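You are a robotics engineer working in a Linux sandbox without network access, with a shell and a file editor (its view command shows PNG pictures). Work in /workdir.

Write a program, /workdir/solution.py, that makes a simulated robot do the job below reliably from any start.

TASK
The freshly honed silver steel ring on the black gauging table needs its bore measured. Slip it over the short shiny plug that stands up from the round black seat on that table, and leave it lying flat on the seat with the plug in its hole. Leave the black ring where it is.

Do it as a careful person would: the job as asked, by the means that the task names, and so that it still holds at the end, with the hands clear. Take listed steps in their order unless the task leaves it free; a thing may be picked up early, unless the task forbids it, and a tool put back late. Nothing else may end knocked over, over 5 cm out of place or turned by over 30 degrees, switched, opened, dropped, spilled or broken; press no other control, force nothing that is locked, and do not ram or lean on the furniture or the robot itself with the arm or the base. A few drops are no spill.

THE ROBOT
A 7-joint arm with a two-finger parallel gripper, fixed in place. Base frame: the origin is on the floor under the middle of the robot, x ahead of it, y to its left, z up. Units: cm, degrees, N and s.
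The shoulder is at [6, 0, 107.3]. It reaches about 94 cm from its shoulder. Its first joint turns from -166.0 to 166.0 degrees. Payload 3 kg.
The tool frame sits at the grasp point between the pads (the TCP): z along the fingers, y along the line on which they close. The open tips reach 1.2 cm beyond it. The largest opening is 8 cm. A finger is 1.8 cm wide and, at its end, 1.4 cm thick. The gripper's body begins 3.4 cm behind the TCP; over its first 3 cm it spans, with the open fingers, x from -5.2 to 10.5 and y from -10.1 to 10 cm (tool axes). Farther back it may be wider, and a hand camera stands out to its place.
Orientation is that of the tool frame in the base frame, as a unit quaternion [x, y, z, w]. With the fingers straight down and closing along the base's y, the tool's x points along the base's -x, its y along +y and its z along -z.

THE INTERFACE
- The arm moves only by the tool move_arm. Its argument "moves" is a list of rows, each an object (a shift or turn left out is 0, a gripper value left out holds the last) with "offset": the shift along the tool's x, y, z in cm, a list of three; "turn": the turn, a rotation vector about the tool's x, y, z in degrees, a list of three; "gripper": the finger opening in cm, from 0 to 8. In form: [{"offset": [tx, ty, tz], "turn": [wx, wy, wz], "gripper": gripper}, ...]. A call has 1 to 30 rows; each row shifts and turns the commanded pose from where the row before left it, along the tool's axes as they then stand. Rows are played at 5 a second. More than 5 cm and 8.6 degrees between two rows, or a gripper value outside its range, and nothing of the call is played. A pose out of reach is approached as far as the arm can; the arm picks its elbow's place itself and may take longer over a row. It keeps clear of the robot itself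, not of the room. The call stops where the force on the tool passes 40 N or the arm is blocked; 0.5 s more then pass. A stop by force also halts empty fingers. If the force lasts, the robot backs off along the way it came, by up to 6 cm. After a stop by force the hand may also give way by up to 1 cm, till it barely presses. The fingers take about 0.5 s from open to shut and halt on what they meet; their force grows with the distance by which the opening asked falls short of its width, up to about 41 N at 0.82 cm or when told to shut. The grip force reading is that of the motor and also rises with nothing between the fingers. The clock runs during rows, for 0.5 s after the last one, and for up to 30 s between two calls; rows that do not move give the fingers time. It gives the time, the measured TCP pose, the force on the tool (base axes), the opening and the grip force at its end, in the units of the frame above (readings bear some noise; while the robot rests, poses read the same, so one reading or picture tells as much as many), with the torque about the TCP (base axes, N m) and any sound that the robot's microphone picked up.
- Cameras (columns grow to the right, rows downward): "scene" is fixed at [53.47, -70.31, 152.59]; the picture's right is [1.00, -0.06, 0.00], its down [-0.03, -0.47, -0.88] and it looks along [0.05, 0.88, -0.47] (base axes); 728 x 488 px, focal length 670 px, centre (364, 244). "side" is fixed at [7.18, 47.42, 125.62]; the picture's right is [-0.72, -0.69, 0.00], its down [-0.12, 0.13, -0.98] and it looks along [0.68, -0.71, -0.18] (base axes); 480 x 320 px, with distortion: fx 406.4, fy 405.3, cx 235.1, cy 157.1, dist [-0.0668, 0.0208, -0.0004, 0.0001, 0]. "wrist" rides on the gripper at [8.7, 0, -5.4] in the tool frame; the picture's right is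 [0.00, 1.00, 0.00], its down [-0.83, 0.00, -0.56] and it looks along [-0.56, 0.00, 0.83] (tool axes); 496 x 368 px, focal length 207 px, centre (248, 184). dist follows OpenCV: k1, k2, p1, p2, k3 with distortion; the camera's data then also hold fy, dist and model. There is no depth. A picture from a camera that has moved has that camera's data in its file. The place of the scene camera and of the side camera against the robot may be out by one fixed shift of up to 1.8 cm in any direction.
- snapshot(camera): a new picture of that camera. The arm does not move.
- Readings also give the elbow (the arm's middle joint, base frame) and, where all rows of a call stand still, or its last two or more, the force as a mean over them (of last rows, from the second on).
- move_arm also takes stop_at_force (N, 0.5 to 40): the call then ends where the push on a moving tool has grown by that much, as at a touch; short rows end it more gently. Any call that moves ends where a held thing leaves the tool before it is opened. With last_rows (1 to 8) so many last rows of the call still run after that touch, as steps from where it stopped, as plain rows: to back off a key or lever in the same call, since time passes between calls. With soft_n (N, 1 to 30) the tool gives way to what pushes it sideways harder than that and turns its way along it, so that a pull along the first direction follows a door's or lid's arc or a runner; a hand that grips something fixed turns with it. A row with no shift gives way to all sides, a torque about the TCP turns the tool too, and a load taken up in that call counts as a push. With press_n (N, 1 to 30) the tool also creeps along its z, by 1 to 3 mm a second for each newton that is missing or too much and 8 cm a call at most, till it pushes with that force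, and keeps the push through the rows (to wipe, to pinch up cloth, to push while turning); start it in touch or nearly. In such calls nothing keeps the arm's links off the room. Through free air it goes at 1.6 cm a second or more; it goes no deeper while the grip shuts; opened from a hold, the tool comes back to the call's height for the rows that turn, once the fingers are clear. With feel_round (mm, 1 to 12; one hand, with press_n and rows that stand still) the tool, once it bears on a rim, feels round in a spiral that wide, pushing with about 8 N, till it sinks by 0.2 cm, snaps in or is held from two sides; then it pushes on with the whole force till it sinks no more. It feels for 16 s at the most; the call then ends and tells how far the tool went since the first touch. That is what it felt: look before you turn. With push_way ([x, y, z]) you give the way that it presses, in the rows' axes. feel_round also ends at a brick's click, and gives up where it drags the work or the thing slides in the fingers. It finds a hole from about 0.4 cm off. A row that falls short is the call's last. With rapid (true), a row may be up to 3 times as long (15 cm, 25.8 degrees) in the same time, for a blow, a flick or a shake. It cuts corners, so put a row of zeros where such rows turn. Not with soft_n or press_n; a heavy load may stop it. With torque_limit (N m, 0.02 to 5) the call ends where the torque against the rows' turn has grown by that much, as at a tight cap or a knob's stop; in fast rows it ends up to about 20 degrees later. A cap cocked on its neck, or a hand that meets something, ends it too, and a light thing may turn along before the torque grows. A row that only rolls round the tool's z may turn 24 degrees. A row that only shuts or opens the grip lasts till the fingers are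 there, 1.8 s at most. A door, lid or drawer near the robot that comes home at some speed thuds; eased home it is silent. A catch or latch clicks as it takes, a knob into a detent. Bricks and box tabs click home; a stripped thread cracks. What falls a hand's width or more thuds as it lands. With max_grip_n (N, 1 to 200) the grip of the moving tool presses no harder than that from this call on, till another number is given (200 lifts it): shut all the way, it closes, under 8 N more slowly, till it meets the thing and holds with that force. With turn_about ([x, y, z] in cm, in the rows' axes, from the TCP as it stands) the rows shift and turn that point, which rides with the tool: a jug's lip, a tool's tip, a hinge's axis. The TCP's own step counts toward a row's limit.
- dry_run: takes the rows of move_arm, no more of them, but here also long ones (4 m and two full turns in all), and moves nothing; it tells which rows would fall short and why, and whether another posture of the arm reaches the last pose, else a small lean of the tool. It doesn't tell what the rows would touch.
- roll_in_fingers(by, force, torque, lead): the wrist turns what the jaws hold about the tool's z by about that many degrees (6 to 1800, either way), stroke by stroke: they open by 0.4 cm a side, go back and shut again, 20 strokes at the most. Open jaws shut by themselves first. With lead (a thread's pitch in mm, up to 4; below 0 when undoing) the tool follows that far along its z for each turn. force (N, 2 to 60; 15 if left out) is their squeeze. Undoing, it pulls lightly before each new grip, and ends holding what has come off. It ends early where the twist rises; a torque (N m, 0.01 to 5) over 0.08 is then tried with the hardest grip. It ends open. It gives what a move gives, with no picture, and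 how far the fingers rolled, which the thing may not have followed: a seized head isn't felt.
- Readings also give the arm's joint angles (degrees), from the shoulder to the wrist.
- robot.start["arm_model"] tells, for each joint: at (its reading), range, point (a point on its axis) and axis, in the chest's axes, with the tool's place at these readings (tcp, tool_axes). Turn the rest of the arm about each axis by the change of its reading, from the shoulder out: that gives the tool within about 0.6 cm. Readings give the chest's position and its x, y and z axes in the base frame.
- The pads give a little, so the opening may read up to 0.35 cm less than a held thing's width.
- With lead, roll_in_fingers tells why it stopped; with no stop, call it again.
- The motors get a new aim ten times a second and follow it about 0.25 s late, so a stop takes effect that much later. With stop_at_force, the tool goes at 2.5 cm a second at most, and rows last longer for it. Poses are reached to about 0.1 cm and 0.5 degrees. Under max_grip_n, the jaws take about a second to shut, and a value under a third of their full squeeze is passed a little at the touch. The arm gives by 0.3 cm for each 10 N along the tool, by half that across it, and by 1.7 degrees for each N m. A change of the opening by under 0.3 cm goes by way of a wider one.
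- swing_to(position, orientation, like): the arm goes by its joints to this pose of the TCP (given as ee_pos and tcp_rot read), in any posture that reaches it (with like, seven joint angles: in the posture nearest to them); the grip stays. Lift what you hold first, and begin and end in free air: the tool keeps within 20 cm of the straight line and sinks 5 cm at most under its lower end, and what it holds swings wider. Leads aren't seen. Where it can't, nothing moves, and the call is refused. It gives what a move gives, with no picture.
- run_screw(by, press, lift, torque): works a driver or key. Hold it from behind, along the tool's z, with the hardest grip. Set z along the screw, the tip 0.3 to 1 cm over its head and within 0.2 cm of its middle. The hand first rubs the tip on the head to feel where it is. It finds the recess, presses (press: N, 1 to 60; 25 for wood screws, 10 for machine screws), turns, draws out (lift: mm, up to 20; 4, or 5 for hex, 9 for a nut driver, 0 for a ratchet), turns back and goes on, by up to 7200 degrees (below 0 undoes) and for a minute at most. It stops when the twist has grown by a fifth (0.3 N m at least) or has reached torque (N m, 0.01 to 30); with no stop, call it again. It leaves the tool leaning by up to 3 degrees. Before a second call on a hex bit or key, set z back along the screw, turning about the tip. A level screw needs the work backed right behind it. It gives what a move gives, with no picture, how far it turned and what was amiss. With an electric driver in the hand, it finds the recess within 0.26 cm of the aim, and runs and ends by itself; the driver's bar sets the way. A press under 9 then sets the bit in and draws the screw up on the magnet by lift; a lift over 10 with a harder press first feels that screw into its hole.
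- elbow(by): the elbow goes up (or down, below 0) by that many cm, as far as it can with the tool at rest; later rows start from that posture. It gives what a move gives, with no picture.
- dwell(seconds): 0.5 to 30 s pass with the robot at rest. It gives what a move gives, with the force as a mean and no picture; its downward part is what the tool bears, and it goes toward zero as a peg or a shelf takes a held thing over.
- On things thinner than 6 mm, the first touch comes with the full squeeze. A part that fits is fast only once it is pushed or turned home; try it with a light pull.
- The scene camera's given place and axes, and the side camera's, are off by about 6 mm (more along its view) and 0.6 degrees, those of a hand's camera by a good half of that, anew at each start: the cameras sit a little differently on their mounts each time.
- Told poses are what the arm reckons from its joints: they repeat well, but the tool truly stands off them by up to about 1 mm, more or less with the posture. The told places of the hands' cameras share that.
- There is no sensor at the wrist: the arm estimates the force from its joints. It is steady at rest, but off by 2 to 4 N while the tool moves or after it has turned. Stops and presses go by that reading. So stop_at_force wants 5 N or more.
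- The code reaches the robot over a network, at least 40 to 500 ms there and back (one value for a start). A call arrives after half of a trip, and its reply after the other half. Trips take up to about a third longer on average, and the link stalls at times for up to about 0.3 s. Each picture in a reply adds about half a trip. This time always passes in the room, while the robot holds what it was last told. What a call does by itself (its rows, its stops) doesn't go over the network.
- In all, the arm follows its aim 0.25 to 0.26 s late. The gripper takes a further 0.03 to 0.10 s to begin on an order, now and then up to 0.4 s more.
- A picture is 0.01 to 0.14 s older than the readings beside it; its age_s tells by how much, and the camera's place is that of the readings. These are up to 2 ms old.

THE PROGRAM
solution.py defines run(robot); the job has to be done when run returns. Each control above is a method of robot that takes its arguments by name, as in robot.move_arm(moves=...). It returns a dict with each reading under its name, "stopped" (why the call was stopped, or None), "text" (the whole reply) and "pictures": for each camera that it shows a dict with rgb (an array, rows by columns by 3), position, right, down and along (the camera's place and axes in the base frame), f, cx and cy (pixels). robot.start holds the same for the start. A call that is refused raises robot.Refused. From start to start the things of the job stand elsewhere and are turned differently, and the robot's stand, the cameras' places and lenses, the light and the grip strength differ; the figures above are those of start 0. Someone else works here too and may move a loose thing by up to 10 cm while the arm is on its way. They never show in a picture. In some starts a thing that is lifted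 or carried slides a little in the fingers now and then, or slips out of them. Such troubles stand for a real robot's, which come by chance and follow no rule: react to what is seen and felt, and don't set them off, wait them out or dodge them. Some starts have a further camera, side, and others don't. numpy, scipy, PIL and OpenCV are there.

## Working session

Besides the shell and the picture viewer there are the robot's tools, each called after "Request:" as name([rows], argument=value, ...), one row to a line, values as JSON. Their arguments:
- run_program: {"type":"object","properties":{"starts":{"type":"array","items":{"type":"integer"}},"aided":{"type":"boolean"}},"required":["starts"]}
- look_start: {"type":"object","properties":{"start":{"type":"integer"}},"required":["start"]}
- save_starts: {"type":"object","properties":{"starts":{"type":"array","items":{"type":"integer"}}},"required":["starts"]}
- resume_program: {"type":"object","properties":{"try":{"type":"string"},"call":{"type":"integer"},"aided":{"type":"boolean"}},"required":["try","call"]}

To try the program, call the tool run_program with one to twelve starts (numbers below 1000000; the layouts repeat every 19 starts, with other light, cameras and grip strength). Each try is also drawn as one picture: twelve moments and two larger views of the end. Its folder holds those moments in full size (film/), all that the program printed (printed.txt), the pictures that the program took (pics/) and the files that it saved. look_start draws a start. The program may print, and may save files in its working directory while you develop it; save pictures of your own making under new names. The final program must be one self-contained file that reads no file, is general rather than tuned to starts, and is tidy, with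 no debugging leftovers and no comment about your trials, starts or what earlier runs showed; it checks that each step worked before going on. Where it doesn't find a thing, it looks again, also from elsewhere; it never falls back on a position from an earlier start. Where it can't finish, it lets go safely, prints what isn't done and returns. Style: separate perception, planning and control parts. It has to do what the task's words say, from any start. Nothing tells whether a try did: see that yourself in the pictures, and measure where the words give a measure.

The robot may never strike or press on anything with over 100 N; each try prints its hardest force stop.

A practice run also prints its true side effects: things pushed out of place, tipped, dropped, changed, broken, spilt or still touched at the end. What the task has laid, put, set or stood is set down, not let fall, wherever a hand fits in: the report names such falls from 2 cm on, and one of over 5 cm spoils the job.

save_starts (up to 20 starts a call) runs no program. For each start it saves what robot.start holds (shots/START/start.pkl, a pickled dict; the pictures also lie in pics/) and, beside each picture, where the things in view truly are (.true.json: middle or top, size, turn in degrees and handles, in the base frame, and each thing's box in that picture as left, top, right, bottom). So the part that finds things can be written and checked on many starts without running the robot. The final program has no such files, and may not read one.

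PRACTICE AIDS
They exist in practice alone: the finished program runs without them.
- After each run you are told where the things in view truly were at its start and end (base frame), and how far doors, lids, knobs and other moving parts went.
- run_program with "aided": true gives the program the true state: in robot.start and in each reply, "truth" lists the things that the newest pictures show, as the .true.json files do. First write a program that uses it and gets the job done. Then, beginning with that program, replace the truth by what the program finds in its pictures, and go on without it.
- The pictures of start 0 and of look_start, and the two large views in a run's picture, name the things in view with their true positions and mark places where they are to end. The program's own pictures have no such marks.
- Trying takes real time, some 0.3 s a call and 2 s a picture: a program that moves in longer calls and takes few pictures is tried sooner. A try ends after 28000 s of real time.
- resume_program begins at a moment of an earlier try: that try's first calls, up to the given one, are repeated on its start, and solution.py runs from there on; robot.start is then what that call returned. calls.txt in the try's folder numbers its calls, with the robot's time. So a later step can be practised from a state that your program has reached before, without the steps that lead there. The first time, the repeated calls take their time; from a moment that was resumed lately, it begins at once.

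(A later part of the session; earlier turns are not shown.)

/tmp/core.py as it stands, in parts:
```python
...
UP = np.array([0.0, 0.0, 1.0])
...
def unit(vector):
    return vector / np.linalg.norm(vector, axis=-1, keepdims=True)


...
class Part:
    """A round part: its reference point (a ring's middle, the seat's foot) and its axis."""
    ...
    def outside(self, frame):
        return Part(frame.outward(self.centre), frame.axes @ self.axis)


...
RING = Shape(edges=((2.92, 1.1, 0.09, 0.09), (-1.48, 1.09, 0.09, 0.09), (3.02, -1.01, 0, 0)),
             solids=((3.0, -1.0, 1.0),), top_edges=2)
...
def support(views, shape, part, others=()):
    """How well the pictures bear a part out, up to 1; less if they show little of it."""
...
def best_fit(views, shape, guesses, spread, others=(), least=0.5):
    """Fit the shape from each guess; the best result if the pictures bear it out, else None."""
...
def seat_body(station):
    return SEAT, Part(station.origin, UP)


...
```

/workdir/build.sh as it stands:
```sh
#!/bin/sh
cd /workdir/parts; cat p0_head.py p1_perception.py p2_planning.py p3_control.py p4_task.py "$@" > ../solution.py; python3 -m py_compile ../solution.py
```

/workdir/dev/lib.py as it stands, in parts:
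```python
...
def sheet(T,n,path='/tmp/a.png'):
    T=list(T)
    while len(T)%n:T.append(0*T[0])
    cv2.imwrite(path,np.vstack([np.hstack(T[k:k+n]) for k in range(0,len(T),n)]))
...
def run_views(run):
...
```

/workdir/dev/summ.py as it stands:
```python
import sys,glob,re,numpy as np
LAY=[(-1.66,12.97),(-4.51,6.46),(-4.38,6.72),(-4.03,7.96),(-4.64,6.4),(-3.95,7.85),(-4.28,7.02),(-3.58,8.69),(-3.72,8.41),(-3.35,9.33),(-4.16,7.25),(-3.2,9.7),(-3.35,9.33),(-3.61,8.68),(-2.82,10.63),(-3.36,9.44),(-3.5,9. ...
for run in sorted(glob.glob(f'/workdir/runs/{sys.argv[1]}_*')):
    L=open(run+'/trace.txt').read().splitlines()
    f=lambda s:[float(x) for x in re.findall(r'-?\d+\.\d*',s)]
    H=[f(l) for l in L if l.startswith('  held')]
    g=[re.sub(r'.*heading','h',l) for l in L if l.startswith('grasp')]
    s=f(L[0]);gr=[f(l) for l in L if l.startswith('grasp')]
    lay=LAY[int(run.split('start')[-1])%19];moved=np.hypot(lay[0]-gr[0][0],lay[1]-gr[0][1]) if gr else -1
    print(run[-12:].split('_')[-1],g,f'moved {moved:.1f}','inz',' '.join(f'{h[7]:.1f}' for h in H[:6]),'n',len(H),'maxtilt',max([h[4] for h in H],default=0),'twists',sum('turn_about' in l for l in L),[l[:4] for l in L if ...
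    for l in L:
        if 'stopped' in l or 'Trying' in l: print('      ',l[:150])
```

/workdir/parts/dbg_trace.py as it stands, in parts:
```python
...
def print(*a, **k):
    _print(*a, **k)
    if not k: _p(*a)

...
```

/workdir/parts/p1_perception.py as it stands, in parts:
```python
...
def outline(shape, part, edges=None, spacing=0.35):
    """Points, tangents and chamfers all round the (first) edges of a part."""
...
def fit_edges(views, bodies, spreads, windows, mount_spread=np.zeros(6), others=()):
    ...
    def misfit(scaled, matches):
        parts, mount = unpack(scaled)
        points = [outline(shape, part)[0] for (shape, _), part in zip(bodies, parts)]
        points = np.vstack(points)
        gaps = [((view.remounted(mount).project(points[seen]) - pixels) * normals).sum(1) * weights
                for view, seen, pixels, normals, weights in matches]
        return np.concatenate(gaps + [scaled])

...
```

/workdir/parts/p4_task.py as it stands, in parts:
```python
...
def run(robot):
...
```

Request:
run_program(starts=[190,191,192,193,194,195,196,197,198,199,200,201])

```text
start 190: the program ran to its end; ended at 110 s after 39 calls; force stops 0; side effects: none; picture: runs/026_start190/film.png
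truly, at the start (base frame, cm): honed ring middle [79.7, 12.8, 96.6], turned -87.0 degrees; air gauge nest top [86.1, 1.4, 97.5], turned 0.0 degrees; master ring middle [82.8, 22.5, 96.6], turned 0.0 degrees
truly, at the end (base frame, cm): honed ring middle [86.1, 1.4, 98.6], turned -84.0 degrees; air gauge nest top [86.1, 1.4, 97.5], turned 0.0 degrees; gauge button middle [91.0, -12.8, 99.9], slid to -0.0 (shut 0.0, open 0.4); zero button middle [94.0, -20.2, 99.9], slid to -0.0 (shut 0.0, open 0.4); gauge air valve middle [75.2, -3.0, 76.6], turned to 0.0 degrees (shut 0.0, open 90.0); master ring middle [82.8, 22.5, 96.6], turned 0.0 degrees
truly, parts that move: gauge button slides from 0 (shut) to 4 (open) mm: -0 at the start, -0 to -0 on the way, -0 at the end; zero button slides from 0 (shut) to 4 (open) mm: -0 at the start, -0 to -0 on the way, -0 at the end; gauge air valve turns from 0 (shut) to 90 (open) degrees: 0 at the start, 0 to 0 on the way, 0 at the end
Done: the silver ring lies flat on the seat with the plug in its bore.

start 191: the program ran to its end; ended at 90 s after 38 calls; force stops 0; side effects: none; picture: runs/026_start191/film.png
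truly, at the start (base frame, cm): honed ring middle [74.5, 5.7, 96.6], turned 0.0 degrees; air gauge nest top [81.1, 1.4, 97.5], turned 0.0 degrees; master ring middle [70.5, 16.2, 96.6], turned 0.0 degrees
truly, at the end (base frame, cm): honed ring middle [81.1, 1.4, 98.6], turned 0.0 degrees; air gauge nest top [81.1, 1.4, 97.5], turned 0.0 degrees; gauge button middle [86.0, -12.8, 99.9], slid to -0.0 (shut 0.0, open 0.4); master ring middle [70.5, 16.2, 96.6], turned 0.0 degrees; zero button middle [89.0, -20.2, 99.9], slid to -0.0 (shut 0.0, open 0.4); gauge air valve middle [70.2, -3.0, 76.6], turned to 0.0 degrees (shut 0.0, open 90.0)
truly, parts that move: gauge button slides from 0 (shut) to 4 (open) mm: -0 at the start, -0 to -0 on the way, -0 at the end; zero button slides from 0 (shut) to 4 (open) mm: -0 at the start, -0 to -0 on the way, -0 at the end; gauge air valve turns from 0 (shut) to 90 (open) degrees: 0 at the start, 0 to 0 on the way, 0 at the end
Done: the silver ring lies flat on the seat with the plug in its bore.

start 192: the program ran to its end; ended at 98 s after 41 calls; force stops 0; side effects: none; picture: runs/026_start192/film.png
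truly, at the start (base frame, cm): honed ring middle [53.4, -52.0, 96.6], turned -45.0 degrees; air gauge nest top [54.9, -59.9, 97.5], turned -45.0 degrees
truly, at the end (base frame, cm): honed ring middle [54.9, -59.9, 98.6], turned -35.0 degrees; air gauge nest top [54.9, -59.9, 97.5], turned -45.0 degrees; gauge button middle [48.3, -73.4, 99.9], slid to -0.0 (shut 0.0, open 0.4); master ring middle [58.0, -41.7, 96.6], turned -45.0 degrees; zero button middle [45.1, -80.8, 99.9], slid to -0.0 (shut 0.0, open 0.4); gauge air valve middle [44.0, -55.3, 76.6], turned to 0.0 degrees (shut 0.0, open 90.0)
truly, parts that move: gauge button slides from 0 (shut) to 4 (open) mm: -0 at the start, -0 to -0 on the way, -0 at the end; zero button slides from 0 (shut) to 4 (open) mm: -0 at the start, -0 to -0 on the way, -0 at the end; gauge air valve turns from 0 (shut) to 90 (open) degrees: 0 at the start, 0 to 0 on the way, 0 at the end
Done: the silver ring lies flat on the seat with the plug in its bore.

start 193: the program ran to its end; ended at 98 s after 39 calls; force stops 0; side effects: none; picture: runs/026_start193/film.png
truly, at the start (base frame, cm): honed ring middle [57.9, -54.6, 96.6], turned -45.0 degrees; air gauge nest top [58.4, -63.4, 97.5], turned -45.0 degrees; master ring middle [62.5, -44.3, 96.6], turned -45.0 degrees
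truly, at the end (base frame, cm): honed ring middle [58.4, -63.4, 98.6], turned -26.0 degrees; air gauge nest top [58.4, -63.4, 97.5], turned -45.0 degrees; gauge button middle [51.8, -76.9, 99.9], slid to -0.0 (shut 0.0, open 0.4); master ring middle [62.5, -44.3, 96.6], turned -45.0 degrees; zero button middle [48.7, -84.3, 99.9], slid to -0.0 (shut 0.0, open 0.4); gauge air valve middle [47.5, -58.8, 76.6], turned to 0.0 degrees (shut 0.0, open 90.0)
truly, parts that move: gauge button slides from 0 (shut) to 4 (open) mm: -0 at the start, -0 to -0 on the way, -0 at the end; zero button slides from 0 (shut) to 4 (open) mm: -0 at the start, -0 to -0 on the way, -0 at the end; gauge air valve turns from 0 (shut) to 90 (open) degrees: 0 at the start, 0 to 0 on the way, 0 at the end
Done: the silver ring lies flat on the seat with the plug in its bore.

start 194: the program ran to its end; ended at 96 s after 40 calls; force stops 0; side effects: none; picture: runs/026_start194/film.png
truly, at the start (base frame, cm): honed ring middle [69.4, 5.6, 96.6], turned 0.0 degrees; air gauge nest top [76.1, 1.4, 97.5], turned 0.0 degrees
truly, at the end (base frame, cm): honed ring middle [76.1, 1.4, 98.6], turned 1.0 degrees; air gauge nest top [76.1, 1.4, 97.5], turned 0.0 degrees; gauge button middle [81.0, -12.8, 99.9], slid to -0.0 (shut 0.0, open 0.4); master ring middle [65.5, 16.1, 96.6], turned 0.0 degrees; zero button middle [84.0, -20.2, 99.9], slid to -0.0 (shut 0.0, open 0.4); gauge air valve middle [65.2, -3.0, 76.6], turned to 0.0 degrees (shut 0.0, open 90.0)
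truly, parts that move: gauge button slides from 0 (shut) to 4 (open) mm: -0 at the start, -0 to -0 on the way, -0 at the end; zero button slides from 0 (shut) to 4 (open) mm: -0 at the start, -0 to -0 on the way, -0 at the end; gauge air valve turns from 0 (shut) to 90 (open) degrees: 0 at the start, 0 to 0 on the way, 0 at the end
Done: the silver ring lies flat on the seat with the plug in its bore.

start 195: the program ran to its end; ended at 110 s after 39 calls; force stops 0; side effects: none; picture: runs/026_start195/film.png
truly, at the start (base frame, cm): honed ring middle [74.5, 7.2, 96.6], turned 0.0 degrees; air gauge nest top [81.1, 1.4, 97.5], turned 0.0 degrees
truly, at the end (base frame, cm): honed ring middle [81.1, 1.4, 98.6], turned 9.0 degrees; air gauge nest top [81.1, 1.4, 97.5], turned 0.0 degrees; gauge button middle [86.0, -12.8, 99.9], slid to -0.0 (shut 0.0, open 0.4); master ring middle [70.5, 17.7, 96.6], turned 0.0 degrees; zero button middle [89.0, -20.2, 99.9], slid to -0.0 (shut 0.0, open 0.4); gauge air valve middle [70.2, -3.0, 76.6], turned to 0.0 degrees (shut 0.0, open 90.0)
truly, parts that move: gauge button slides from 0 (shut) to 4 (open) mm: -0 at the start, -0 to -0 on the way, -0 at the end; zero button slides from 0 (shut) to 4 (open) mm: -0 at the start, -0 to -0 on the way, -0 at the end; gauge air valve turns from 0 (shut) to 90 (open) degrees: 0 at the start, 0 to 0 on the way, 0 at the end
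Done: the silver ring lies flat on the seat with the plug in its bore.

start 196: the program ran to its end; ended at 98 s after 38 calls; force stops 0; side effects: none; picture: runs/026_start196/film.png
truly, at the start (base frame, cm): honed ring middle [74.5, 6.3, 96.6], turned 0.0 degrees; air gauge nest top [81.1, 1.4, 97.5], turned 0.0 degrees; master ring middle [70.5, 16.8, 96.6], turned 0.0 degrees
truly, at the end (base frame, cm): honed ring middle [81.1, 1.4, 98.6], turned 0.0 degrees; air gauge nest top [81.1, 1.4, 97.5], turned 0.0 degrees; gauge button middle [86.0, -12.8, 99.9], slid to -0.0 (shut 0.0, open 0.4); master ring middle [70.5, 16.8, 96.6], turned 0.0 degrees; zero button middle [89.0, -20.2, 99.9], slid to -0.0 (shut 0.0, open 0.4); gauge air valve middle [70.2, -3.0, 76.6], turned to 0.0 degrees (shut 0.0, open 90.0)
truly, parts that move: gauge button slides from 0 (shut) to 4 (open) mm: -0 at the start, -0 to -0 on the way, -0 at the end; zero button slides from 0 (shut) to 4 (open) mm: -0 at the start, -0 to -0 on the way, -0 at the end; gauge air valve turns from 0 (shut) to 90 (open) degrees: 0 at the start, 0 to 0 on the way, 0 at the end
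Done: the silver ring lies flat on the seat with the plug in its bore.

start 197: the program ran to its end; ended at 114 s after 39 calls; force stops 0; side effects: none; picture: runs/026_start197/film.png
truly, at the start (base frame, cm): honed ring middle [50.5, 54.9, 96.6], turned 45.0 degrees; air gauge nest top [59.9, 54.8, 97.5], turned 45.0 degrees; master ring middle [40.2, 59.5, 96.6], turned 45.0 degrees
truly, at the end (base frame, cm): honed ring middle [59.9, 54.8, 98.6], turned 55.0 degrees; air gauge nest top [59.9, 54.8, 97.5], turned 45.0 degrees; gauge button middle [73.4, 48.2, 99.9], slid to -0.0 (shut 0.0, open 0.4); zero button middle [80.8, 45.1, 99.9], slid to -0.0 (shut 0.0, open 0.4); master ring middle [40.2, 59.5, 96.6], turned 45.0 degrees; gauge air valve middle [55.3, 44.0, 76.6], turned to 0.0 degrees (shut 0.0, open 90.0)
truly, parts that move: gauge button slides from 0 (shut) to 4 (open) mm: -0 at the start, -0 to -0 on the way, -0 at the end; zero button slides from 0 (shut) to 4 (open) mm: -0 at the start, -0 to -0 on the way, -0 at the end; gauge air valve turns from 0 (shut) to 90 (open) degrees: 0 at the start, 0 to 0 on the way, 0 at the end
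Done: the silver ring lies flat on the seat with the plug in its bore.

start 198: the program ran to its end; ended at 92 s after 38 calls; force stops 0; side effects: none; picture: runs/026_start198/film.png
truly, at the start (base frame, cm): honed ring middle [69.5, 7.8, 96.6], turned 0.0 degrees; air gauge nest top [76.1, 1.4, 97.5], turned 0.0 degrees
truly, at the end (base frame, cm): honed ring middle [76.1, 1.4, 98.6], turned 10.0 degrees; air gauge nest top [76.1, 1.4, 97.5], turned 0.0 degrees; gauge button middle [81.0, -12.8, 99.9], slid to -0.0 (shut 0.0, open 0.4); zero button middle [84.0, -20.2, 99.9], slid to -0.0 (shut 0.0, open 0.4); master ring middle [65.5, 18.3, 96.6], turned 0.0 degrees; gauge air valve middle [65.2, -3.0, 76.6], turned to 0.0 degrees (shut 0.0, open 90.0)
truly, parts that move: gauge button slides from 0 (shut) to 4 (open) mm: -0 at the start, -0 to -0 on the way, -0 at the end; zero button slides from 0 (shut) to 4 (open) mm: -0 at the start, -0 to -0 on the way, -0 at the end; gauge air valve turns from 0 (shut) to 90 (open) degrees: 0 at the start, 0 to 0 on the way, 0 at the end
Done: the silver ring lies flat on the seat with the plug in its bore.

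start 199: the program ran to its end; ended at 97 s after 40 calls; force stops 0; side effects: none; picture: runs/026_start199/film.png
truly, at the start (base frame, cm): honed ring middle [74.5, 8.8, 96.6], turned 0.0 degrees; air gauge nest top [81.1, 1.4, 97.5], turned 0.0 degrees
truly, at the end (base frame, cm): honed ring middle [81.1, 1.4, 98.6], turned 19.0 degrees; air gauge nest top [81.1, 1.4, 97.5], turned 0.0 degrees; gauge button middle [86.0, -12.8, 99.9], slid to -0.0 (shut 0.0, open 0.4); zero button middle [89.0, -20.2, 99.9], slid to -0.0 (shut 0.0, open 0.4); master ring middle [70.5, 19.3, 96.6], turned 0.0 degrees; gauge air valve middle [70.2, -3.0, 76.6], turned to 0.0 degrees (shut 0.0, open 90.0)
truly, parts that move: gauge button slides from 0 (shut) to 4 (open) mm: -0 at the start, -0 to -0 on the way, -0 at the end; zero button slides from 0 (shut) to 4 (open) mm: -0 at the start, -0 to -0 on the way, -0 at the end; gauge air valve turns from 0 (shut) to 90 (open) degrees: 0 at the start, 0 to 0 on the way, 0 at the end
Done: the silver ring lies flat on the seat with the plug in its bore.

start 200: the program ran to its end; ended at 107 s after 41 calls; force stops 0; side effects: none; picture: runs/026_start200/film.png
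truly, at the start (base frame, cm): honed ring middle [57.4, -55.1, 96.6], turned -45.0 degrees; air gauge nest top [58.4, -63.4, 97.5], turned -45.0 degrees; master ring middle [62.0, -44.8, 96.6], turned -45.0 degrees
truly, at the end (base frame, cm): honed ring middle [58.4, -63.4, 98.6], turned -24.0 degrees; air gauge nest top [58.4, -63.4, 97.5], turned -45.0 degrees; gauge button middle [51.8, -76.9, 99.9], slid to -0.0 (shut 0.0, open 0.4); master ring middle [62.0, -44.8, 96.6], turned -45.0 degrees; zero button middle [48.7, -84.3, 99.9], slid to -0.0 (shut 0.0, open 0.4); gauge air valve middle [47.5, -58.8, 76.6], turned to 0.0 degrees (shut 0.0, open 90.0)
truly, parts that move: gauge button slides from 0 (shut) to 4 (open) mm: -0 at the start, -0 to -0 on the way, -0 at the end; zero button slides from 0 (shut) to 4 (open) mm: -0 at the start, -0 to -0 on the way, -0 at the end; gauge air valve turns from 0 (shut) to 90 (open) degrees: 0 at the start, 0 to 0 on the way, 0 at the end
Done: the silver ring lies flat on the seat with the plug in its bore.

start 201: the program ran to its end; ended at 96 s after 39 calls; force stops 0; side effects: none; picture: runs/026_start201/film.png
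truly, at the start (base frame, cm): honed ring middle [79.5, 9.2, 96.6], turned 0.0 degrees; air gauge nest top [86.1, 1.4, 97.5], turned 0.0 degrees
truly, at the end (base frame, cm): honed ring middle [86.1, 1.4, 98.6], turned 21.0 degrees; air gauge nest top [86.1, 1.4, 97.5], turned 0.0 degrees; gauge button middle [91.0, -12.8, 99.9], slid to -0.0 (shut 0.0, open 0.4); zero button middle [94.0, -20.2, 99.9], slid to -0.0 (shut 0.0, open 0.4); master ring middle [75.5, 19.7, 96.6], turned 0.0 degrees; gauge air valve middle [75.2, -3.0, 76.6], turned to 0.0 degrees (shut 0.0, open 90.0)
truly, parts that move: gauge button slides from 0 (shut) to 4 (open) mm: -0 at the start, -0 to -0 on the way, -0 at the end; zero button slides from 0 (shut) to 4 (open) mm: -0 at the start, -0 to -0 on the way, -0 at the end; gauge air valve turns from 0 (shut) to 90 (open) degrees: 0 at the start, 0 to 0 on the way, 0 at the end
Done: the silver ring lies flat on the seat with the plug in its bore.
```

```bash
cd /workdir; python3 dev/summ.py 026
```

```text
start190 ['h 0 lean 25 room [0.72] swing -2 56.3'] moved 0.1 inz 1.2 1.6 1.6 1.6 1.6 1.6 n 9 maxtilt 0.6 twists 1 ['Done']
start191 ['h -25 lean 15 room [1.84] swing 2 40.4'] moved 0.1 inz 1.0 1.0 1.0 1.0 1.0 1.0 n 9 maxtilt 0.4 twists 1 ['Done']
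start192 ['h -30 lean 15 room [2.47] swing 1 46.9'] moved 0.1 inz 1.1 1.1 1.1 1.1 1.1 1.1 n 10 maxtilt 0.4 twists 1 ['Done']
start193 ['h -40 lean 15 room [1.4] swing 4 48.4'] moved 0.1 inz 1.1 1.1 1.1 1.1 1.1 1.1 n 9 maxtilt 0.6 twists 1 ['Done']
start194 ['h -25 lean 15 room [1.94] swing 3 45.0'] moved 0.0 inz 1.1 1.1 1.1 1.1 1.1 1.1 n 10 maxtilt 0.4 twists 1 ['Done']
start195 ['h -30 lean 5 room [1.58] swing 4 59.3'] moved 0.0 inz 1.0 1.0 1.0 1.0 1.0 1.0 n 9 maxtilt 0.7 twists 1 ['Done']
start196 ['h -35 lean 15 room [1.87] swing 3 48.4'] moved 0.1 inz 1.1 1.1 1.1 1.1 1.0 1.1 n 9 maxtilt 0.5 twists 1 ['Done']
start197 ['h -35 lean 5 room [1.52] swing 2 56.1'] moved 0.1 inz 1.0 1.4 1.4 1.3 1.4 1.4 n 9 maxtilt 0.4 twists 1 ['Done']
start198 ['h -35 lean 5 room [2.14] swing 0 45.1'] moved 0.1 inz 1.1 1.1 1.1 1.1 1.1 1.0 n 9 maxtilt 0.5 twists 1 ['Done']
start199 ['h -40 lean 5 room [1.81] swing -1 44.2'] moved 0.1 inz 1.0 0.9 1.0 1.0 0.9 1.0 n 10 maxtilt 0.6 twists 1 ['Done']
start200 ['h -35 lean 15 room [1.87] swing 4 51.2'] moved 0.1 inz 1.1 1.1 1.1 1.1 1.1 1.1 n 10 maxtilt 1.2 twists 1 ['Done']
start201 ['h -45 lean 10 room [1.96] swing 2 49.8'] moved 0.1 inz 1.0 1.0 1.0 1.0 1.0 1.0 n 9 maxtilt 0.4 twists 1 ['Done']
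```

Request:
run_program(starts=[202,203,204,205,206,207,208,209,228,247,223,242])

```text
start 202: the program ran to its end; ended at 84 s after 40 calls; force stops 0; side effects: none; picture: runs/027_start202/film.png
truly, at the start (base frame, cm): honed ring middle [69.5, 8.8, 96.6], turned 0.0 degrees; air gauge nest top [76.1, 1.4, 97.5], turned 0.0 degrees; gauge button middle [81.0, -12.8, 99.9], slid to -0.0 (shut 0.0, open 0.4); zero button middle [84.0, -20.2, 99.9], slid to -0.0 (shut 0.0, open 0.4); master ring middle [65.5, 19.3, 96.6], turned 0.0 degrees
truly, at the end (base frame, cm): honed ring middle [76.1, 1.4, 98.6], turned 20.0 degrees; air gauge nest top [76.1, 1.4, 97.5], turned 0.0 degrees; gauge button middle [81.0, -12.8, 99.9], slid to -0.0 (shut 0.0, open 0.4); zero button middle [84.0, -20.2, 99.9], slid to -0.0 (shut 0.0, open 0.4); master ring middle [65.5, 19.3, 96.6], turned 0.0 degrees; gauge air valve middle [65.2, -3.0, 76.6], turned to 0.0 degrees (shut 0.0, open 90.0)
truly, parts that move: gauge button slides from 0 (shut) to 4 (open) mm: -0 at the start, -0 to -0 on the way, -0 at the end; zero button slides from 0 (shut) to 4 (open) mm: -0 at the start, -0 to -0 on the way, -0 at the end; gauge air valve turns from 0 (shut) to 90 (open) degrees: 0 at the start, 0 to 0 on the way, 0 at the end
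Done: the silver ring lies flat on the seat with the plug in its bore.

start 203: the program ran to its end; ended at 105 s after 41 calls; force stops 0; side effects: none; picture: runs/027_start203/film.png
truly, at the start (base frame, cm): honed ring middle [69.5, 8.1, 96.6], turned 0.0 degrees; air gauge nest top [76.1, 1.4, 97.5], turned 0.0 degrees; master ring middle [65.5, 18.6, 96.6], turned 0.0 degrees
truly, at the end (base frame, cm): honed ring middle [76.1, 1.4, 98.6], turned 11.0 degrees; air gauge nest top [76.1, 1.4, 97.5], turned 0.0 degrees; gauge button middle [81.0, -12.8, 99.9], slid to -0.0 (shut 0.0, open 0.4); zero button middle [84.0, -20.2, 99.9], slid to -0.0 (shut 0.0, open 0.4); master ring middle [65.5, 18.6, 96.6], turned 0.0 degrees; gauge air valve middle [65.2, -3.0, 76.6], turned to 0.0 degrees (shut 0.0, open 90.0)
truly, parts that move: gauge button slides from 0 (shut) to 4 (open) mm: -0 at the start, -0 to -0 on the way, -0 at the end; zero button slides from 0 (shut) to 4 (open) mm: -0 at the start, -0 to -0 on the way, -0 at the end; gauge air valve turns from 0 (shut) to 90 (open) degrees: 0 at the start, 0 to 0 on the way, 0 at the end
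Done: the silver ring lies flat on the seat with the plug in its bore.

start 204: the program ran to its end; ended at 102 s after 41 calls; force stops 0; side effects: none; picture: runs/027_start204/film.png
truly, at the start (base frame, cm): honed ring middle [69.5, 10.2, 96.6], turned 0.0 degrees; air gauge nest top [76.1, 1.4, 97.5], turned 0.0 degrees; master ring middle [65.5, 20.7, 96.6], turned 0.0 degrees
truly, at the end (base frame, cm): honed ring middle [76.1, 1.4, 98.6], turned -1.0 degrees; air gauge nest top [76.1, 1.4, 97.5], turned 0.0 degrees; gauge button middle [81.0, -12.8, 99.9], slid to -0.0 (shut 0.0, open 0.4); zero button middle [84.0, -20.2, 99.9], slid to -0.0 (shut 0.0, open 0.4); master ring middle [65.5, 20.7, 96.6], turned 0.0 degrees; gauge air valve middle [65.2, -3.0, 76.6], turned to 0.0 degrees (shut 0.0, open 90.0)
truly, parts that move: gauge button slides from 0 (shut) to 4 (open) mm: -0 at the start, -0 to -0 on the way, -0 at the end; zero button slides from 0 (shut) to 4 (open) mm: -0 at the start, -0 to -0 on the way, -0 at the end; gauge air valve turns from 0 (shut) to 90 (open) degrees: 0 at the start, 0 to 0 on the way, 0 at the end
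Done: the silver ring lies flat on the seat with the plug in its bore.

start 205: the program ran to its end; ended at 99 s after 41 calls; force stops 0; side effects: none; picture: runs/027_start205/film.png
truly, at the start (base frame, cm): honed ring middle [59.0, -46.4, 96.6], turned -45.0 degrees; air gauge nest top [58.4, -56.4, 97.5], turned -45.0 degrees
truly, at the end (base frame, cm): honed ring middle [58.4, -56.4, 98.6], turned -24.0 degrees; air gauge nest top [58.4, -56.4, 97.5], turned -45.0 degrees; gauge button middle [51.8, -69.9, 99.9], slid to -0.0 (shut 0.0, open 0.4); zero button middle [48.7, -77.2, 99.9], slid to -0.0 (shut 0.0, open 0.4); master ring middle [63.6, -36.1, 96.6], turned -45.0 degrees; gauge air valve middle [47.5, -51.8, 76.6], turned to 0.0 degrees (shut 0.0, open 90.0)
truly, parts that move: gauge button slides from 0 (shut) to 4 (open) mm: -0 at the start, -0 to -0 on the way, -0 at the end; zero button slides from 0 (shut) to 4 (open) mm: -0 at the start, -0 to -0 on the way, -0 at the end; gauge air valve turns from 0 (shut) to 90 (open) degrees: 0 at the start, 0 to 0 on the way, 0 at the end
Done: the silver ring lies flat on the seat with the plug in its bore.

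start 206: the program ran to its end; ended at 84 s after 40 calls; force stops 0; side effects: none; picture: runs/027_start206/film.png
truly, at the start (base frame, cm): honed ring middle [58.8, -46.5, 96.6], turned -45.0 degrees; air gauge nest top [58.4, -56.4, 97.5], turned -45.0 degrees; gauge button middle [51.8, -69.9, 99.9], slid to -0.0 (shut 0.0, open 0.4); zero button middle [48.7, -77.2, 99.9], slid to -0.0 (shut 0.0, open 0.4); master ring middle [63.4, -36.2, 96.6], turned -45.0 degrees
truly, at the end (base frame, cm): honed ring middle [58.4, -56.4, 98.6], turned -25.0 degrees; air gauge nest top [58.4, -56.4, 97.5], turned -45.0 degrees; gauge button middle [51.8, -69.9, 99.9], slid to -0.0 (shut 0.0, open 0.4); zero button middle [48.7, -77.2, 99.9], slid to -0.0 (shut 0.0, open 0.4); master ring middle [63.4, -36.2, 96.6], turned -45.0 degrees; gauge air valve middle [47.5, -51.8, 76.6], turned to 0.0 degrees (shut 0.0, open 90.0)
truly, parts that move: gauge button slides from 0 (shut) to 4 (open) mm: -0 at the start, -0 to -0 on the way, -0 at the end; zero button slides from 0 (shut) to 4 (open) mm: -0 at the start, -0 to -0 on the way, -0 at the end; gauge air valve turns from 0 (shut) to 90 (open) degrees: 0 at the start, 0 to 0 on the way, 0 at the end
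Done: the silver ring lies flat on the seat with the plug in its bore.

start 207: the program ran to its end; ended at 104 s after 40 calls; force stops 0; side effects: none; picture: runs/027_start207/film.png
truly, at the start (base frame, cm): honed ring middle [74.4, 5.6, 96.6], turned 0.0 degrees; air gauge nest top [81.1, 1.4, 97.5], turned 0.0 degrees; master ring middle [70.5, 16.1, 96.6], turned 0.0 degrees
truly, at the end (base frame, cm): honed ring middle [81.1, 1.4, 98.6], turned 0.0 degrees; air gauge nest top [81.1, 1.4, 97.5], turned 0.0 degrees; gauge button middle [86.0, -12.8, 99.9], slid to -0.0 (shut 0.0, open 0.4); master ring middle [70.5, 16.1, 96.6], turned 0.0 degrees; zero button middle [89.0, -20.2, 99.9], slid to -0.0 (shut 0.0, open 0.4); gauge air valve middle [70.2, -3.0, 76.6], turned to 0.0 degrees (shut 0.0, open 90.0)
truly, parts that move: gauge button slides from 0 (shut) to 4 (open) mm: -0 at the start, -0 to -0 on the way, -0 at the end; zero button slides from 0 (shut) to 4 (open) mm: -0 at the start, -0 to -0 on the way, -0 at the end; gauge air valve turns from 0 (shut) to 90 (open) degrees: 0 at the start, 0 to 0 on the way, 0 at the end
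Done: the silver ring lies flat on the seat with the plug in its bore.

start 208: the program ran to its end; ended at 102 s after 39 calls; force stops 0; side effects: none; picture: runs/027_start208/film.png
truly, at the start (base frame, cm): honed ring middle [74.4, 5.6, 96.6], turned 0.0 degrees; air gauge nest top [81.1, 1.4, 97.5], turned 0.0 degrees
truly, at the end (base frame, cm): honed ring middle [81.1, 1.4, 98.6], turned 1.0 degrees; air gauge nest top [81.1, 1.4, 97.5], turned 0.0 degrees; gauge button middle [86.0, -12.8, 99.9], slid to -0.0 (shut 0.0, open 0.4); master ring middle [70.5, 16.1, 96.6], turned 0.0 degrees; zero button middle [89.0, -20.2, 99.9], slid to -0.0 (shut 0.0, open 0.4); gauge air valve middle [70.2, -3.0, 76.6], turned to 0.0 degrees (shut 0.0, open 90.0)
truly, parts that move: gauge button slides from 0 (shut) to 4 (open) mm: -0 at the start, -0 to -0 on the way, -0 at the end; gauge air valve turns from 0 (shut) to 90 (open) degrees: 0 at the start, 0 to 0 on the way, 0 at the end; zero button slides from 0 (shut) to 4 (open) mm: -0 at the start, -0 to -0 on the way, -0 at the end
Done: the silver ring lies flat on the seat with the plug in its bore.

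start 209: the program ran to its end; ended at 114 s after 41 calls; force stops 0; side effects: none; picture: runs/027_start209/film.png
truly, at the start (base frame, cm): honed ring middle [79.7, 12.8, 96.6], turned -87.0 degrees; air gauge nest top [86.1, 1.4, 97.5], turned 0.0 degrees
truly, at the end (base frame, cm): honed ring middle [86.1, 1.4, 98.6], turned -83.0 degrees; air gauge nest top [86.1, 1.4, 97.5], turned 0.0 degrees; gauge button middle [91.0, -12.8, 99.9], slid to -0.0 (shut 0.0, open 0.4); zero button middle [94.0, -20.2, 99.9], slid to -0.0 (shut 0.0, open 0.4); gauge air valve middle [75.2, -3.0, 76.6], turned to 0.0 degrees (shut 0.0, open 90.0); master ring middle [82.8, 22.5, 96.6], turned 0.0 degrees
truly, parts that move: gauge button slides from 0 (shut) to 4 (open) mm: -0 at the start, -0 to -0 on the way, -0 at the end; zero button slides from 0 (shut) to 4 (open) mm: -0 at the start, -0 to -0 on the way, -0 at the end; gauge air valve turns from 0 (shut) to 90 (open) degrees: 0 at the start, 0 to 0 on the way, 0 at the end
Done: the silver ring lies flat on the seat with the plug in its bore.

start 228: the program ran to its end; ended at 98 s after 40 calls; force stops 0; side effects: none; picture: runs/027_start228/film.png
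truly, at the start (base frame, cm): honed ring middle [79.7, 12.8, 96.6], turned -87.0 degrees; air gauge nest top [86.1, 1.4, 97.5], turned 0.0 degrees
truly, at the end (base frame, cm): honed ring middle [86.1, 1.4, 98.6], turned -86.0 degrees; air gauge nest top [86.1, 1.4, 97.5], turned 0.0 degrees; gauge button middle [91.0, -12.8, 99.9], slid to -0.0 (shut 0.0, open 0.4); zero button middle [94.0, -20.2, 99.9], slid to -0.0 (shut 0.0, open 0.4); gauge air valve middle [75.2, -3.0, 76.6], turned to 0.0 degrees (shut 0.0, open 90.0); master ring middle [82.8, 22.5, 96.6], turned 0.0 degrees
truly, parts that move: gauge button slides from 0 (shut) to 4 (open) mm: -0 at the start, -0 to -0 on the way, -0 at the end; zero button slides from 0 (shut) to 4 (open) mm: -0 at the start, -0 to -0 on the way, -0 at the end; gauge air valve turns from 0 (shut) to 90 (open) degrees: 0 at the start, 0 to 0 on the way, 0 at the end
Done: the silver ring lies flat on the seat with the plug in its bore.

start 247: the program ran to its end; ended at 98 s after 43 calls; force stops 0; side effects: none; picture: runs/027_start247/film.png
truly, at the start (base frame, cm): honed ring middle [79.7, 12.8, 96.6], turned -87.0 degrees; air gauge nest top [86.1, 1.4, 97.5], turned 0.0 degrees
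truly, at the end (base frame, cm): honed ring middle [86.1, 1.4, 98.6], turned -86.0 degrees; air gauge nest top [86.1, 1.4, 97.5], turned 0.0 degrees; gauge button middle [91.0, -12.8, 99.9], slid to -0.0 (shut 0.0, open 0.4); zero button middle [94.0, -20.2, 99.9], slid to -0.0 (shut 0.0, open 0.4); gauge air valve middle [75.2, -3.0, 76.6], turned to 0.0 degrees (shut 0.0, open 90.0); master ring middle [82.8, 22.5, 96.6], turned 0.0 degrees
truly, parts that move: gauge button slides from 0 (shut) to 4 (open) mm: -0 at the start, -0 to -0 on the way, -0 at the end; zero button slides from 0 (shut) to 4 (open) mm: -0 at the start, -0 to -0 on the way, -0 at the end; gauge air valve turns from 0 (shut) to 90 (open) degrees: 0 at the start, 0 to 0 on the way, 0 at the end
Done: the silver ring lies flat on the seat with the plug in its bore.

start 223: the program ran to its end; ended at 100 s after 40 calls; force stops 0; side effects: none; picture: runs/027_start223/film.png
truly, at the start (base frame, cm): honed ring middle [69.5, 10.2, 96.6], turned 0.0 degrees; air gauge nest top [76.1, 1.4, 97.5], turned 0.0 degrees; master ring middle [65.5, 20.7, 96.6], turned 0.0 degrees; gauge button middle [81.0, -12.8, 99.9], slid to -0.0 (shut 0.0, open 0.4)
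truly, at the end (base frame, cm): honed ring middle [76.1, 1.4, 98.6], turned -1.0 degrees; air gauge nest top [76.1, 1.4, 97.5], turned 0.0 degrees; gauge button middle [81.0, -12.8, 99.9], slid to -0.0 (shut 0.0, open 0.4); zero button middle [84.0, -20.2, 99.9], slid to -0.0 (shut 0.0, open 0.4); master ring middle [65.5, 20.7, 96.6], turned 0.0 degrees; gauge air valve middle [65.2, -3.0, 76.6], turned to 0.0 degrees (shut 0.0, open 90.0)
truly, parts that move: gauge button slides from 0 (shut) to 4 (open) mm: -0 at the start, -0 to -0 on the way, -0 at the end; zero button slides from 0 (shut) to 4 (open) mm: -0 at the start, -0 to -0 on the way, -0 at the end; gauge air valve turns from 0 (shut) to 90 (open) degrees: 0 at the start, 0 to 0 on the way, 0 at the end
Done: the silver ring lies flat on the seat with the plug in its bore.

start 242: the program ran to its end; ended at 102 s after 41 calls; force stops 0; side effects: none; picture: runs/027_start242/film.png
truly, at the start (base frame, cm): honed ring middle [69.5, 10.2, 96.6], turned 0.0 degrees; air gauge nest top [76.1, 1.4, 97.5], turned 0.0 degrees; master ring middle [65.5, 20.7, 96.6], turned 0.0 degrees
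truly, at the end (base frame, cm): honed ring middle [76.1, 1.4, 98.6], turned 0.0 degrees; air gauge nest top [76.1, 1.4, 97.5], turned 0.0 degrees; gauge button middle [81.0, -12.8, 99.9], slid to -0.0 (shut 0.0, open 0.4); zero button middle [84.0, -20.2, 99.9], slid to -0.0 (shut 0.0, open 0.4); master ring middle [65.5, 20.7, 96.6], turned 0.0 degrees; gauge air valve middle [65.2, -3.0, 76.6], turned to 0.0 degrees (shut 0.0, open 90.0)
truly, parts that move: gauge button slides from 0 (shut) to 4 (open) mm: -0 at the start, -0 to -0 on the way, -0 at the end; zero button slides from 0 (shut) to 4 (open) mm: -0 at the start, -0 to -0 on the way, -0 at the end; gauge air valve turns from 0 (shut) to 90 (open) degrees: 0 at the start, 0 to 0 on the way, 0 at the end
Done: the silver ring lies flat on the seat with the plug in its bore.
```

```bash
cd /workdir; python3 dev/summ.py 027; cd parts; python3 - <<'E'
for n in ('p0_head','p1_perception','p2_planning','p3_control','p4_task'):
    s=open(n+'.py').read().strip('\n')
    open(n+'.py','w').write(('' if n=='p0_head' else '\n\n')+s+'\n')
def sub(f,a,b):
    s=open(f).read();assert s.count(a)==1,(f,a,s.count(a));open(f,'w').write(s.replace(a,b))
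sub('p1_perception.py','''        points = [outline(shape, part)[0] for (shape, _), part in zip(bodies, parts)]
        points = np.vstack(points)
''','''        points = np.vstack([outline(shape, part)[0] for (shape, _), part in zip(bodies, parts)])
''')
E
cd ..; ./build.sh; grep -n "open(\|truth\|pickle\|dbg\|trace" solution.py; awk 'length>120' solution.py; sed -n '/^class Job/,$p' solution.py
```

```text
start202 ['h -40 lean 5 room [1.6] swing 2 37.5'] moved 0.1 inz 1.0 1.0 1.0 1.0 1.0 1.0 n 10 maxtilt 0.4 twists 1 ['Done']
start203 ['h -35 lean 5 room [1.6] swing 2 52.7'] moved 0.0 inz 1.0 1.0 1.0 1.0 1.0 1.0 n 10 maxtilt 0.5 twists 1 ['Done']
start204 ['h 10 lean 15 room [0.93] swing 0 52.3'] moved 0.0 inz 1.1 1.1 1.1 1.1 1.1 1.1 n 10 maxtilt 0.4 twists 1 ['Done']
start205 ['h -45 lean 10 room [1.57] swing 0 45.8'] moved 0.1 inz 1.1 1.4 1.4 1.4 1.4 1.4 n 10 maxtilt 0.6 twists 1 ['Done']
start206 ['h -45 lean 10 room [1.64] swing -1 35.5'] moved 0.1 inz 1.1 1.1 1.1 1.1 1.1 1.1 n 10 maxtilt 0.4 twists 1 ['Done']
start207 ['h -25 lean 15 room [1.96] swing 2 47.4'] moved 0.0 inz 1.1 1.1 1.1 1.1 1.1 1.1 n 10 maxtilt 0.6 twists 1 ['Done']
start208 ['h -25 lean 15 room [1.9] swing 3 53.6'] moved 0.1 inz 1.1 1.2 1.1 1.1 1.1 1.1 n 9 maxtilt 0.8 twists 1 ['Done']
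start209 ['h 0 lean 25 room [0.62] swing 1 60.1'] moved 0.1 inz 1.1 1.4 1.4 1.4 1.4 1.4 n 10 maxtilt 0.6 twists 1 ['Done']
start223 ['h 10 lean 15 room [1.07] swing 3 43.7'] moved 0.1 inz 1.0 1.0 1.0 1.0 1.0 1.0 n 10 maxtilt 0.8 twists 2 ['Done']
start228 ['h 0 lean 25 room [0.69] swing -4 48.4'] moved 0.1 inz 1.1 1.1 1.1 1.1 1.1 1.1 n 10 maxtilt 0.8 twists 1 ['Done']
start242 ['h 10 lean 15 room [1.01] swing 1 53.7'] moved 0.0 inz 1.2 1.1 1.1 1.1 1.1 1.2 n 10 maxtilt 0.7 twists 1 ['Done']
start247 ['h 0 lean 25 room [0.62] swing -3 47.7'] moved 0.1 inz 1.1 1.1 1.1 1.1 1.1 1.1 n 8 maxtilt 0.6 twists 1 ['Done']
       Trying: the ring cannot be made out between the fingers
class Job:
    """Finds the ring, picks it up and works it over the plug, checking each step."""

    def __init__(self, robot):
        self.robot = robot
        self.arm = Arm(robot)
        self.mount = np.zeros(6)    # of the hand camera, against its told place
        self.station = None
        self.silver = self.black = None
        self.held = None            # the ring in the tool frame, while it is gripped
        self.free_place = None      # where the ring last lay flat on the table
        self.failed_grasps = []

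    def look(self):
        picture = self.robot.snapshot(camera="wrist")["pictures"]["wrist"]
        return View.of(picture, self.arm.pose, self.arm.opening).remounted(self.mount)

    def planner(self, *rings):
        return Planner(self.station, [ring for ring in (self.black, *rings) if ring is not None], self.arm.swing)

    def travel(self, goal):
        """Take a clear route to the goal; after a touch, draw back a little the way the hand came."""
        start = self.arm.pose
        route = self.planner(None if self.held else self.silver).route(start, goal, self.held)
        if route is None:
            raise Setback("there is no clear way for the hand")
        if self.arm.move(route):
            return
        if self.held is None or self.arm.grips_ring:
            passed = poses_along([start, *route])
            index = np.argmin([np.linalg.norm(pose.origin - self.arm.pose.origin) for pose in passed])
            self.arm.move([passed[max(index - 3, 0)]])
        raise Setback("the hand was stopped on its way")

    def look_from(self, viewpoints):
        """Pictures from those of the viewpoints that the hand can get to."""
        for viewpoint in viewpoints:
            try:
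                self.travel(self.planner().viewpoint(*viewpoint))
            except Setback:
                continue
            if viewpoint == NEAR_VIEW:
                self.arm.straighten()
            yield self.look()

    # Finding the station and the rings

    def overviews(self):
        """Pictures that may show the station: the scene camera's, the hand's from several places, the side one's."""
        yield View.of(self.robot.start["pictures"]["scene"])
        for way in lookouts(self.arm.pose):
            self.arm.move(way)
            yield self.look()
            yield View.of(self.robot.snapshot(camera="scene")["pictures"]["scene"])
        if "side" in self.robot.start["pictures"]:
            yield View.of(self.robot.snapshot(camera="side")["pictures"]["side"])

    def survey(self):
        """Find the station, then measure it and the hand camera's mount from several sides."""
        for overview in self.overviews():
            self.station = find_station(overview)
            if self.station is None:
                continue
            start, views, sightings = self.arm.pose, [], []
            for view in self.look_from(SURVEY_VIEWS):
                seat = find_seat(view, self.station)
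                if seat is not None:
                    views.append(view)
                    sightings.append(seat)
                    self.station = Pose(seat.centre, self.station.axes)
            if len(views) >= 3:
                self.mount, self.station = calibrate(views, sightings, self.station)
                self.silver, self.black = flat_rings([view.remounted(self.mount) for view in views], self.station)
                return
            self.arm.move([self.planner().viewpoint(*FAR_VIEW), start])
        self.station = None
        raise Unfinished("the seat with its plug was not found")

    def find_ring(self):
        """Look for the silver ring from one place after another: on the plug, on the table or leaning."""
        views = []
        for view in self.look_from(SEARCH_VIEWS):
            views.append(view)
            silver, black = flat_rings([view], self.station)
            self.black = black or self.black
            self.silver = ring_on_plug([view], self.station) or silver or hooked_ring([view], self.station)
            if self.silver is None and len(views) > 1:
                self.silver = tipped_ring(views, self.station, self.black)
            if self.silver is not None:
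                return
        raise Unfinished("the silver ring is nowhere to be seen")

    # Handling the ring

    def check_grip(self):
        if not self.arm.grips_ring:
            self.held = None
            raise Setback("the ring is not in the fingers")

    def see_held(self):
        """Check that the ring is still gripped and measure it anew; returns the picture and the ring."""
        for _ in range(3):
            self.check_grip()
            view = self.look()
            held = ring_in_hand(view, self.held, self.station)
            if held is not None:
                self.held = held
                return view, held.outside(view.tool)
            self.arm.play([{}])
        raise Setback("the ring cannot be made out between the fingers")

    def approach(self):
        """Bring the open hand over the ring, following it if it is moved; returns the grasp."""
        for _ in range(4):
            grasp = self.planner().grasp(self.silver, self.failed_grasps)
            if grasp is None:
                raise Setback("there is no room for the fingers round the ring")
            self.failed_grasps.append(grasp)
            self.travel(grasp.shifted(APPROACH * self.silver.axis))
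            self.failed_grasps.pop()
            view = self.look()
            ring, expected = ring_near(view, self.silver, self.station), self.silver
            if ring is None and expected.leans:     # it may be edge-on from here; the grip will tell
                return grasp
            if ring is None:
                raise Setback("the ring is no longer where it was")
            self.silver = ring
            if np.linalg.norm(ring.centre - expected.centre) < 0.3:
                return Planner.grasp_pose(ring, turn_onto(expected.axis, ring.axis) @ grasp.axes)
        raise Setback("the ring does not keep its place")

    def pick_up(self):
        grasp = self.approach()
        if not self.arm.move([grasp], touch=9):
            self.failed_grasps.append(grasp)
            raise Setback("the fingers met something beside the ring")
        self.arm.grip(0)
        self.held = self.silver.inside(self.arm.pose)
        self.check_grip()
        if lies_on_table(self.silver, self.station):
            self.free_place = self.silver
        if is_on_plug(self.silver, self.station) and not self.silver.leans:
            self.pull_off()
        else:
            self.arm.shift(APPROACH * UP, touch=15)
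        self.see_held()

    def carry(self):
        """Bring the ring level over the plug, starting again where it slides in the fingers and touches."""
        for _ in range(3):
            axes, _ = self.planner().placing(self.held, self.arm.pose.axes)
            try:
                self.travel(self.planner().over_plug(self.held, axes, CARRY_GAP))
                return
            except Setback:
                self.see_held()
        raise Setback("the ring could not be brought over the plug")

    def line_up(self):
        """Lower the ring onto the plug's taper, with both measured in the same picture at each step."""
        for gap in (0.7, 0.25, -0.2):
            view, ring = self.see_held()
            self.station = station_again(view, self.station, ring)
            self.arm.move([self.planner().over_plug(self.held, levelled(view.tool, self.held).axes, gap)], touch=7)

    def work_down(self):
        """Ease the ring past the taper, then twist it down to the seat. Returns whether it got there.

        The fit is close and the ring swings between the pads, so it is levelled before each step: it would wedge.
        """
        deepest, stalls = -np.inf, 0
        while stalls < 3:
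            view, ring = self.see_held()
            if is_seated(ring, self.station):
                return True
            depth = PLUG_TOP - self.station.inward(ring.mouth)[2]
            stalls = 0 if depth >= deepest + 0.06 else stalls + 1
            deepest = max(deepest, depth)
            if ring.tilt > 2:
                self.arm.move([levelled(view.tool, self.held)], touch=10)
            elif depth < 0.75 and not stalls:
                self.arm.move([levelled(view.tool, self.held).shifted(-0.17 * UP)], touch=7)
            else:
                self.arm.twist(self.held.centre, press=6)
        return False

    def pull_off(self):
        """Twist the gripped ring up until it is clear of the plug."""
        for _ in range(3):
            _, ring = self.see_held()
            rise = PLUG_TOP + 0.7 - self.station.inward(ring.mouth)[2]
            if rise < 0.4:
                return
            if not self.arm.twist(self.held.centre, rise=rise):
                break
        raise Setback("the ring sticks on the plug")

    def slip_over(self):
        for _ in range(3):
            self.line_up()
            if self.work_down():
                return
            self.pull_off()
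        raise Setback("the ring does not go down over the plug")

    def set_down(self):
        """Lay a ring that hangs in the fingers back on the table, or else on what lies below."""
        if self.free_place is not None:
            laid = self.planner().laying(self.held, self.arm.pose.axes, self.free_place)
            with suppress(Setback):
                self.travel(laid.shifted(APPROACH * UP))
        height = self.station.inward(self.arm.pose.outward(self.held.mouth))[2]
        self.arm.shift(-(height + 0.2) * UP, touch=7)

    def let_go(self):
        """Open the hand, once the ring rests on something, and lift it clear."""
        if self.held is not None and self.arm.opening > RING_HEIGHT:
            if not is_on_plug(self.held.outside(self.arm.pose), self.station):
                self.set_down()
            self.silver = self.held.outside(self.arm.pose)
        self.held = None
        self.arm.grip(OPEN)
        height = self.station.inward(self.arm.pose.origin)[2]
        if height < PLUG_TOP + 3:
            self.arm.shift(min(4, PLUG_TOP + 4 - height) * UP)

    def withdraw(self):
        if self.station is not None:
            self.let_go()
            route = self.planner(self.silver).route(self.arm.pose, self.planner().viewpoint(*FAR_VIEW))
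            self.arm.move(route or [self.arm.pose])

    def complete(self):
        self.survey()
        if self.silver is None:
            self.find_ring()
        for _ in range(ATTEMPTS):
            trouble = "the ring does not lie flat on the seat"
            try:
                self.pick_up()
                self.carry()
                self.slip_over()
            except Setback as setback:
                trouble = str(setback)
            self.let_go()
            self.find_ring()
            if is_seated(self.silver, self.station):
                return
            print(f"Setback: {trouble}.")
        raise Unfinished(trouble)


def run(robot):
    job = Job(robot)
    try:
        job.complete()
        print("Done: the silver ring lies flat on the seat with the plug in its bore.")
    except (Unfinished, robot.Refused) as reason:
        print(f"Not done: the silver ring is not on the seat, because {reason}.")
    with suppress(robot.Refused):
        job.withdraw()
```

```bash
cd /workdir; cut -c1-140 runs/027_start247/trace.txt | head -16; cd dev; export OMP_NUM_THREADS=1; cat > t_margin.py <<'E'
from lib import *
from multiprocessing import Pool
def job(run):
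    V,st=run_views(run);L=open(run+'/trace.txt').read().splitlines()
    H=[[float(x) for x in re.findall(r'-?\d+\.\d*',l)] for l in L if l.startswith('  held')]
    K=list(V)[6:-1];out=[]
    for k,h in zip(K,H+[H[-1]]*5):
        v=V[k];held=Part(np.array(h[5:8]),UP@v.tool.axes)
        r=best_fit([v],RING,[held.outside(v.tool)],(0.5,0.5,0.5,5,5),[seat_body(st)],least=0)
        ray=unit(v.camera.origin-r.centre-1.1*r.axis)@r.axis
        out.append(f'{support([v],RING,r,[seat_body(st)]):.2f}({ray:.2f})')
    return run[-8:]+' '+' '.join(out)
R=[glob.glob(f'/workdir/runs/02[67]_start{s}')[0] for s in (190,209,228,247,191,193,204,197)]
with Pool(2) as p: print('\n'.join(p.map(job,R)))
V,st=run_views(R[3]);K=list(V)[-5:-1];print(K)
sheet([cv2.resize(V[k].rgb[120:330,110:390,::-1].astype(np.uint8),None,fx=2.2,fy=2.2,interpolation=cv2.INTER_CUBIC) for k in K],2)
E
python3 t_margin.py
```

```text
survey 36.0 [ 0.37 -0.16 -0.37  0.36  0.23 -0.17] [86.02  1.65 95.54] 21.7 silver [-1.78 13.02  1.1 ] tilt 0.0 black [ 4.77 20.89  1.1 ] til
grasp [-1.72 12.93  1.1 ] tilt 0.0 heading 0 lean 25 room [0.62] swing -3 47.7
  held 52.6 mouth [-1.78 13.14  2.2 ] tilt 0.2 in tool [0.33 0.23 1.09] Fz -3.4
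  held 61.2 mouth [-0.03  0.01  5.97] tilt 0.5 in tool [0.37 0.22 1.11] Fz -4.2
  held 62.7 mouth [ 0.02 -0.03  5.39] tilt 0.6 in tool [0.39 0.19 1.08] Fz -1.8
  held 64.2 mouth [0.01 0.09 5.  ] tilt 0.2 in tool [0.38 0.26 1.12] Fz -4.6
  held 65.7 mouth [ 0.01 -0.08  4.49] tilt 0.4 in tool [0.35 0.21 1.07] Fz -2.5
  held 67.1 mouth [ 0.04 -0.09  4.31] tilt 0.1 in tool [0.33 0.22 1.11] Fz -4.4
  held 68.5 mouth [ 0.01 -0.05  4.2 ] tilt 0.5 in tool [0.35 0.23 1.09] Fz -2.6
  held 69.9 mouth [ 0.   -0.05  4.17] tilt 0.2 in tool [0.34 0.21 1.1 ] Fz 0.5
   play 75.9 ['turn_about', 'press_n', 'push_way']  F [-1.4, 0.4, 1.3] open 5.95
Trying: the ring cannot be made out between the fingers
find 87.0 silver [-0.   -0.01  3.03] tilt 0.2 black [ 4.72 20.8   1.1 ] tilt 0.0
Done: the silver ring lies flat on the seat with the plug in its bore.
straight [([1.0, 33.0, 1.0, 71.8, -0.3, 70.1, -5.0], None), ([0.9, 31.7, 0.8, 73.9, 0.0, 69.3, -5.0], None)] end [-21.94  -2.02  18.02]
start190 0.45(0.11) 0.63(0.14) 0.63(0.14) 0.67(0.15) 0.67(0.15) 0.69(0.15) 0.68(0.15) 0.66(0.14) 0.49(0.15)
start209 0.55(0.16) 0.64(0.18) 0.66(0.19) 0.68(0.19) 0.68(0.19) 0.66(0.19) 0.66(0.18) 0.64(0.18) 0.64(0.18) 0.49(0.16)
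start228 0.60(0.14) 0.64(0.14) 0.49(0.13) 0.67(0.15) 0.66(0.15) 0.66(0.15) 0.68(0.15) 0.68(0.16) 0.67(0.16) 0.52(0.15)
start247 0.23(0.09) 0.54(0.11) 0.26(0.09) 0.42(0.10) 0.55(0.12) 0.31(0.09) 0.33(0.09) 0.31(0.09) 0.41(0.12) 0.42(0.12) 0.39(0.12)
start191 0.73(0.27) 0.76(0.27) 0.78(0.27) 0.78(0.27) 0.80(0.27) 0.80(0.27) 0.79(0.27) 0.81(0.27) 0.22(0.24)
start193 0.68(0.30) 0.74(0.30) 0.75(0.30) 0.78(0.30) 0.78(0.30) 0.80(0.30) 0.80(0.29) 0.79(0.28) 0.27(0.25)
start204 0.68(0.26) 0.71(0.26) 0.71(0.26) 0.72(0.26) 0.72(0.26) 0.72(0.26) 0.72(0.26) 0.72(0.25) 0.72(0.26) 0.66(0.25)
start197 0.78(0.43) 0.79(0.46) 0.79(0.46) 0.80(0.46) 0.82(0.46) 0.81(0.46) 0.80(0.46) 0.81(0.46) 0.62(0.46)
['036', '039', '041', '043']
```

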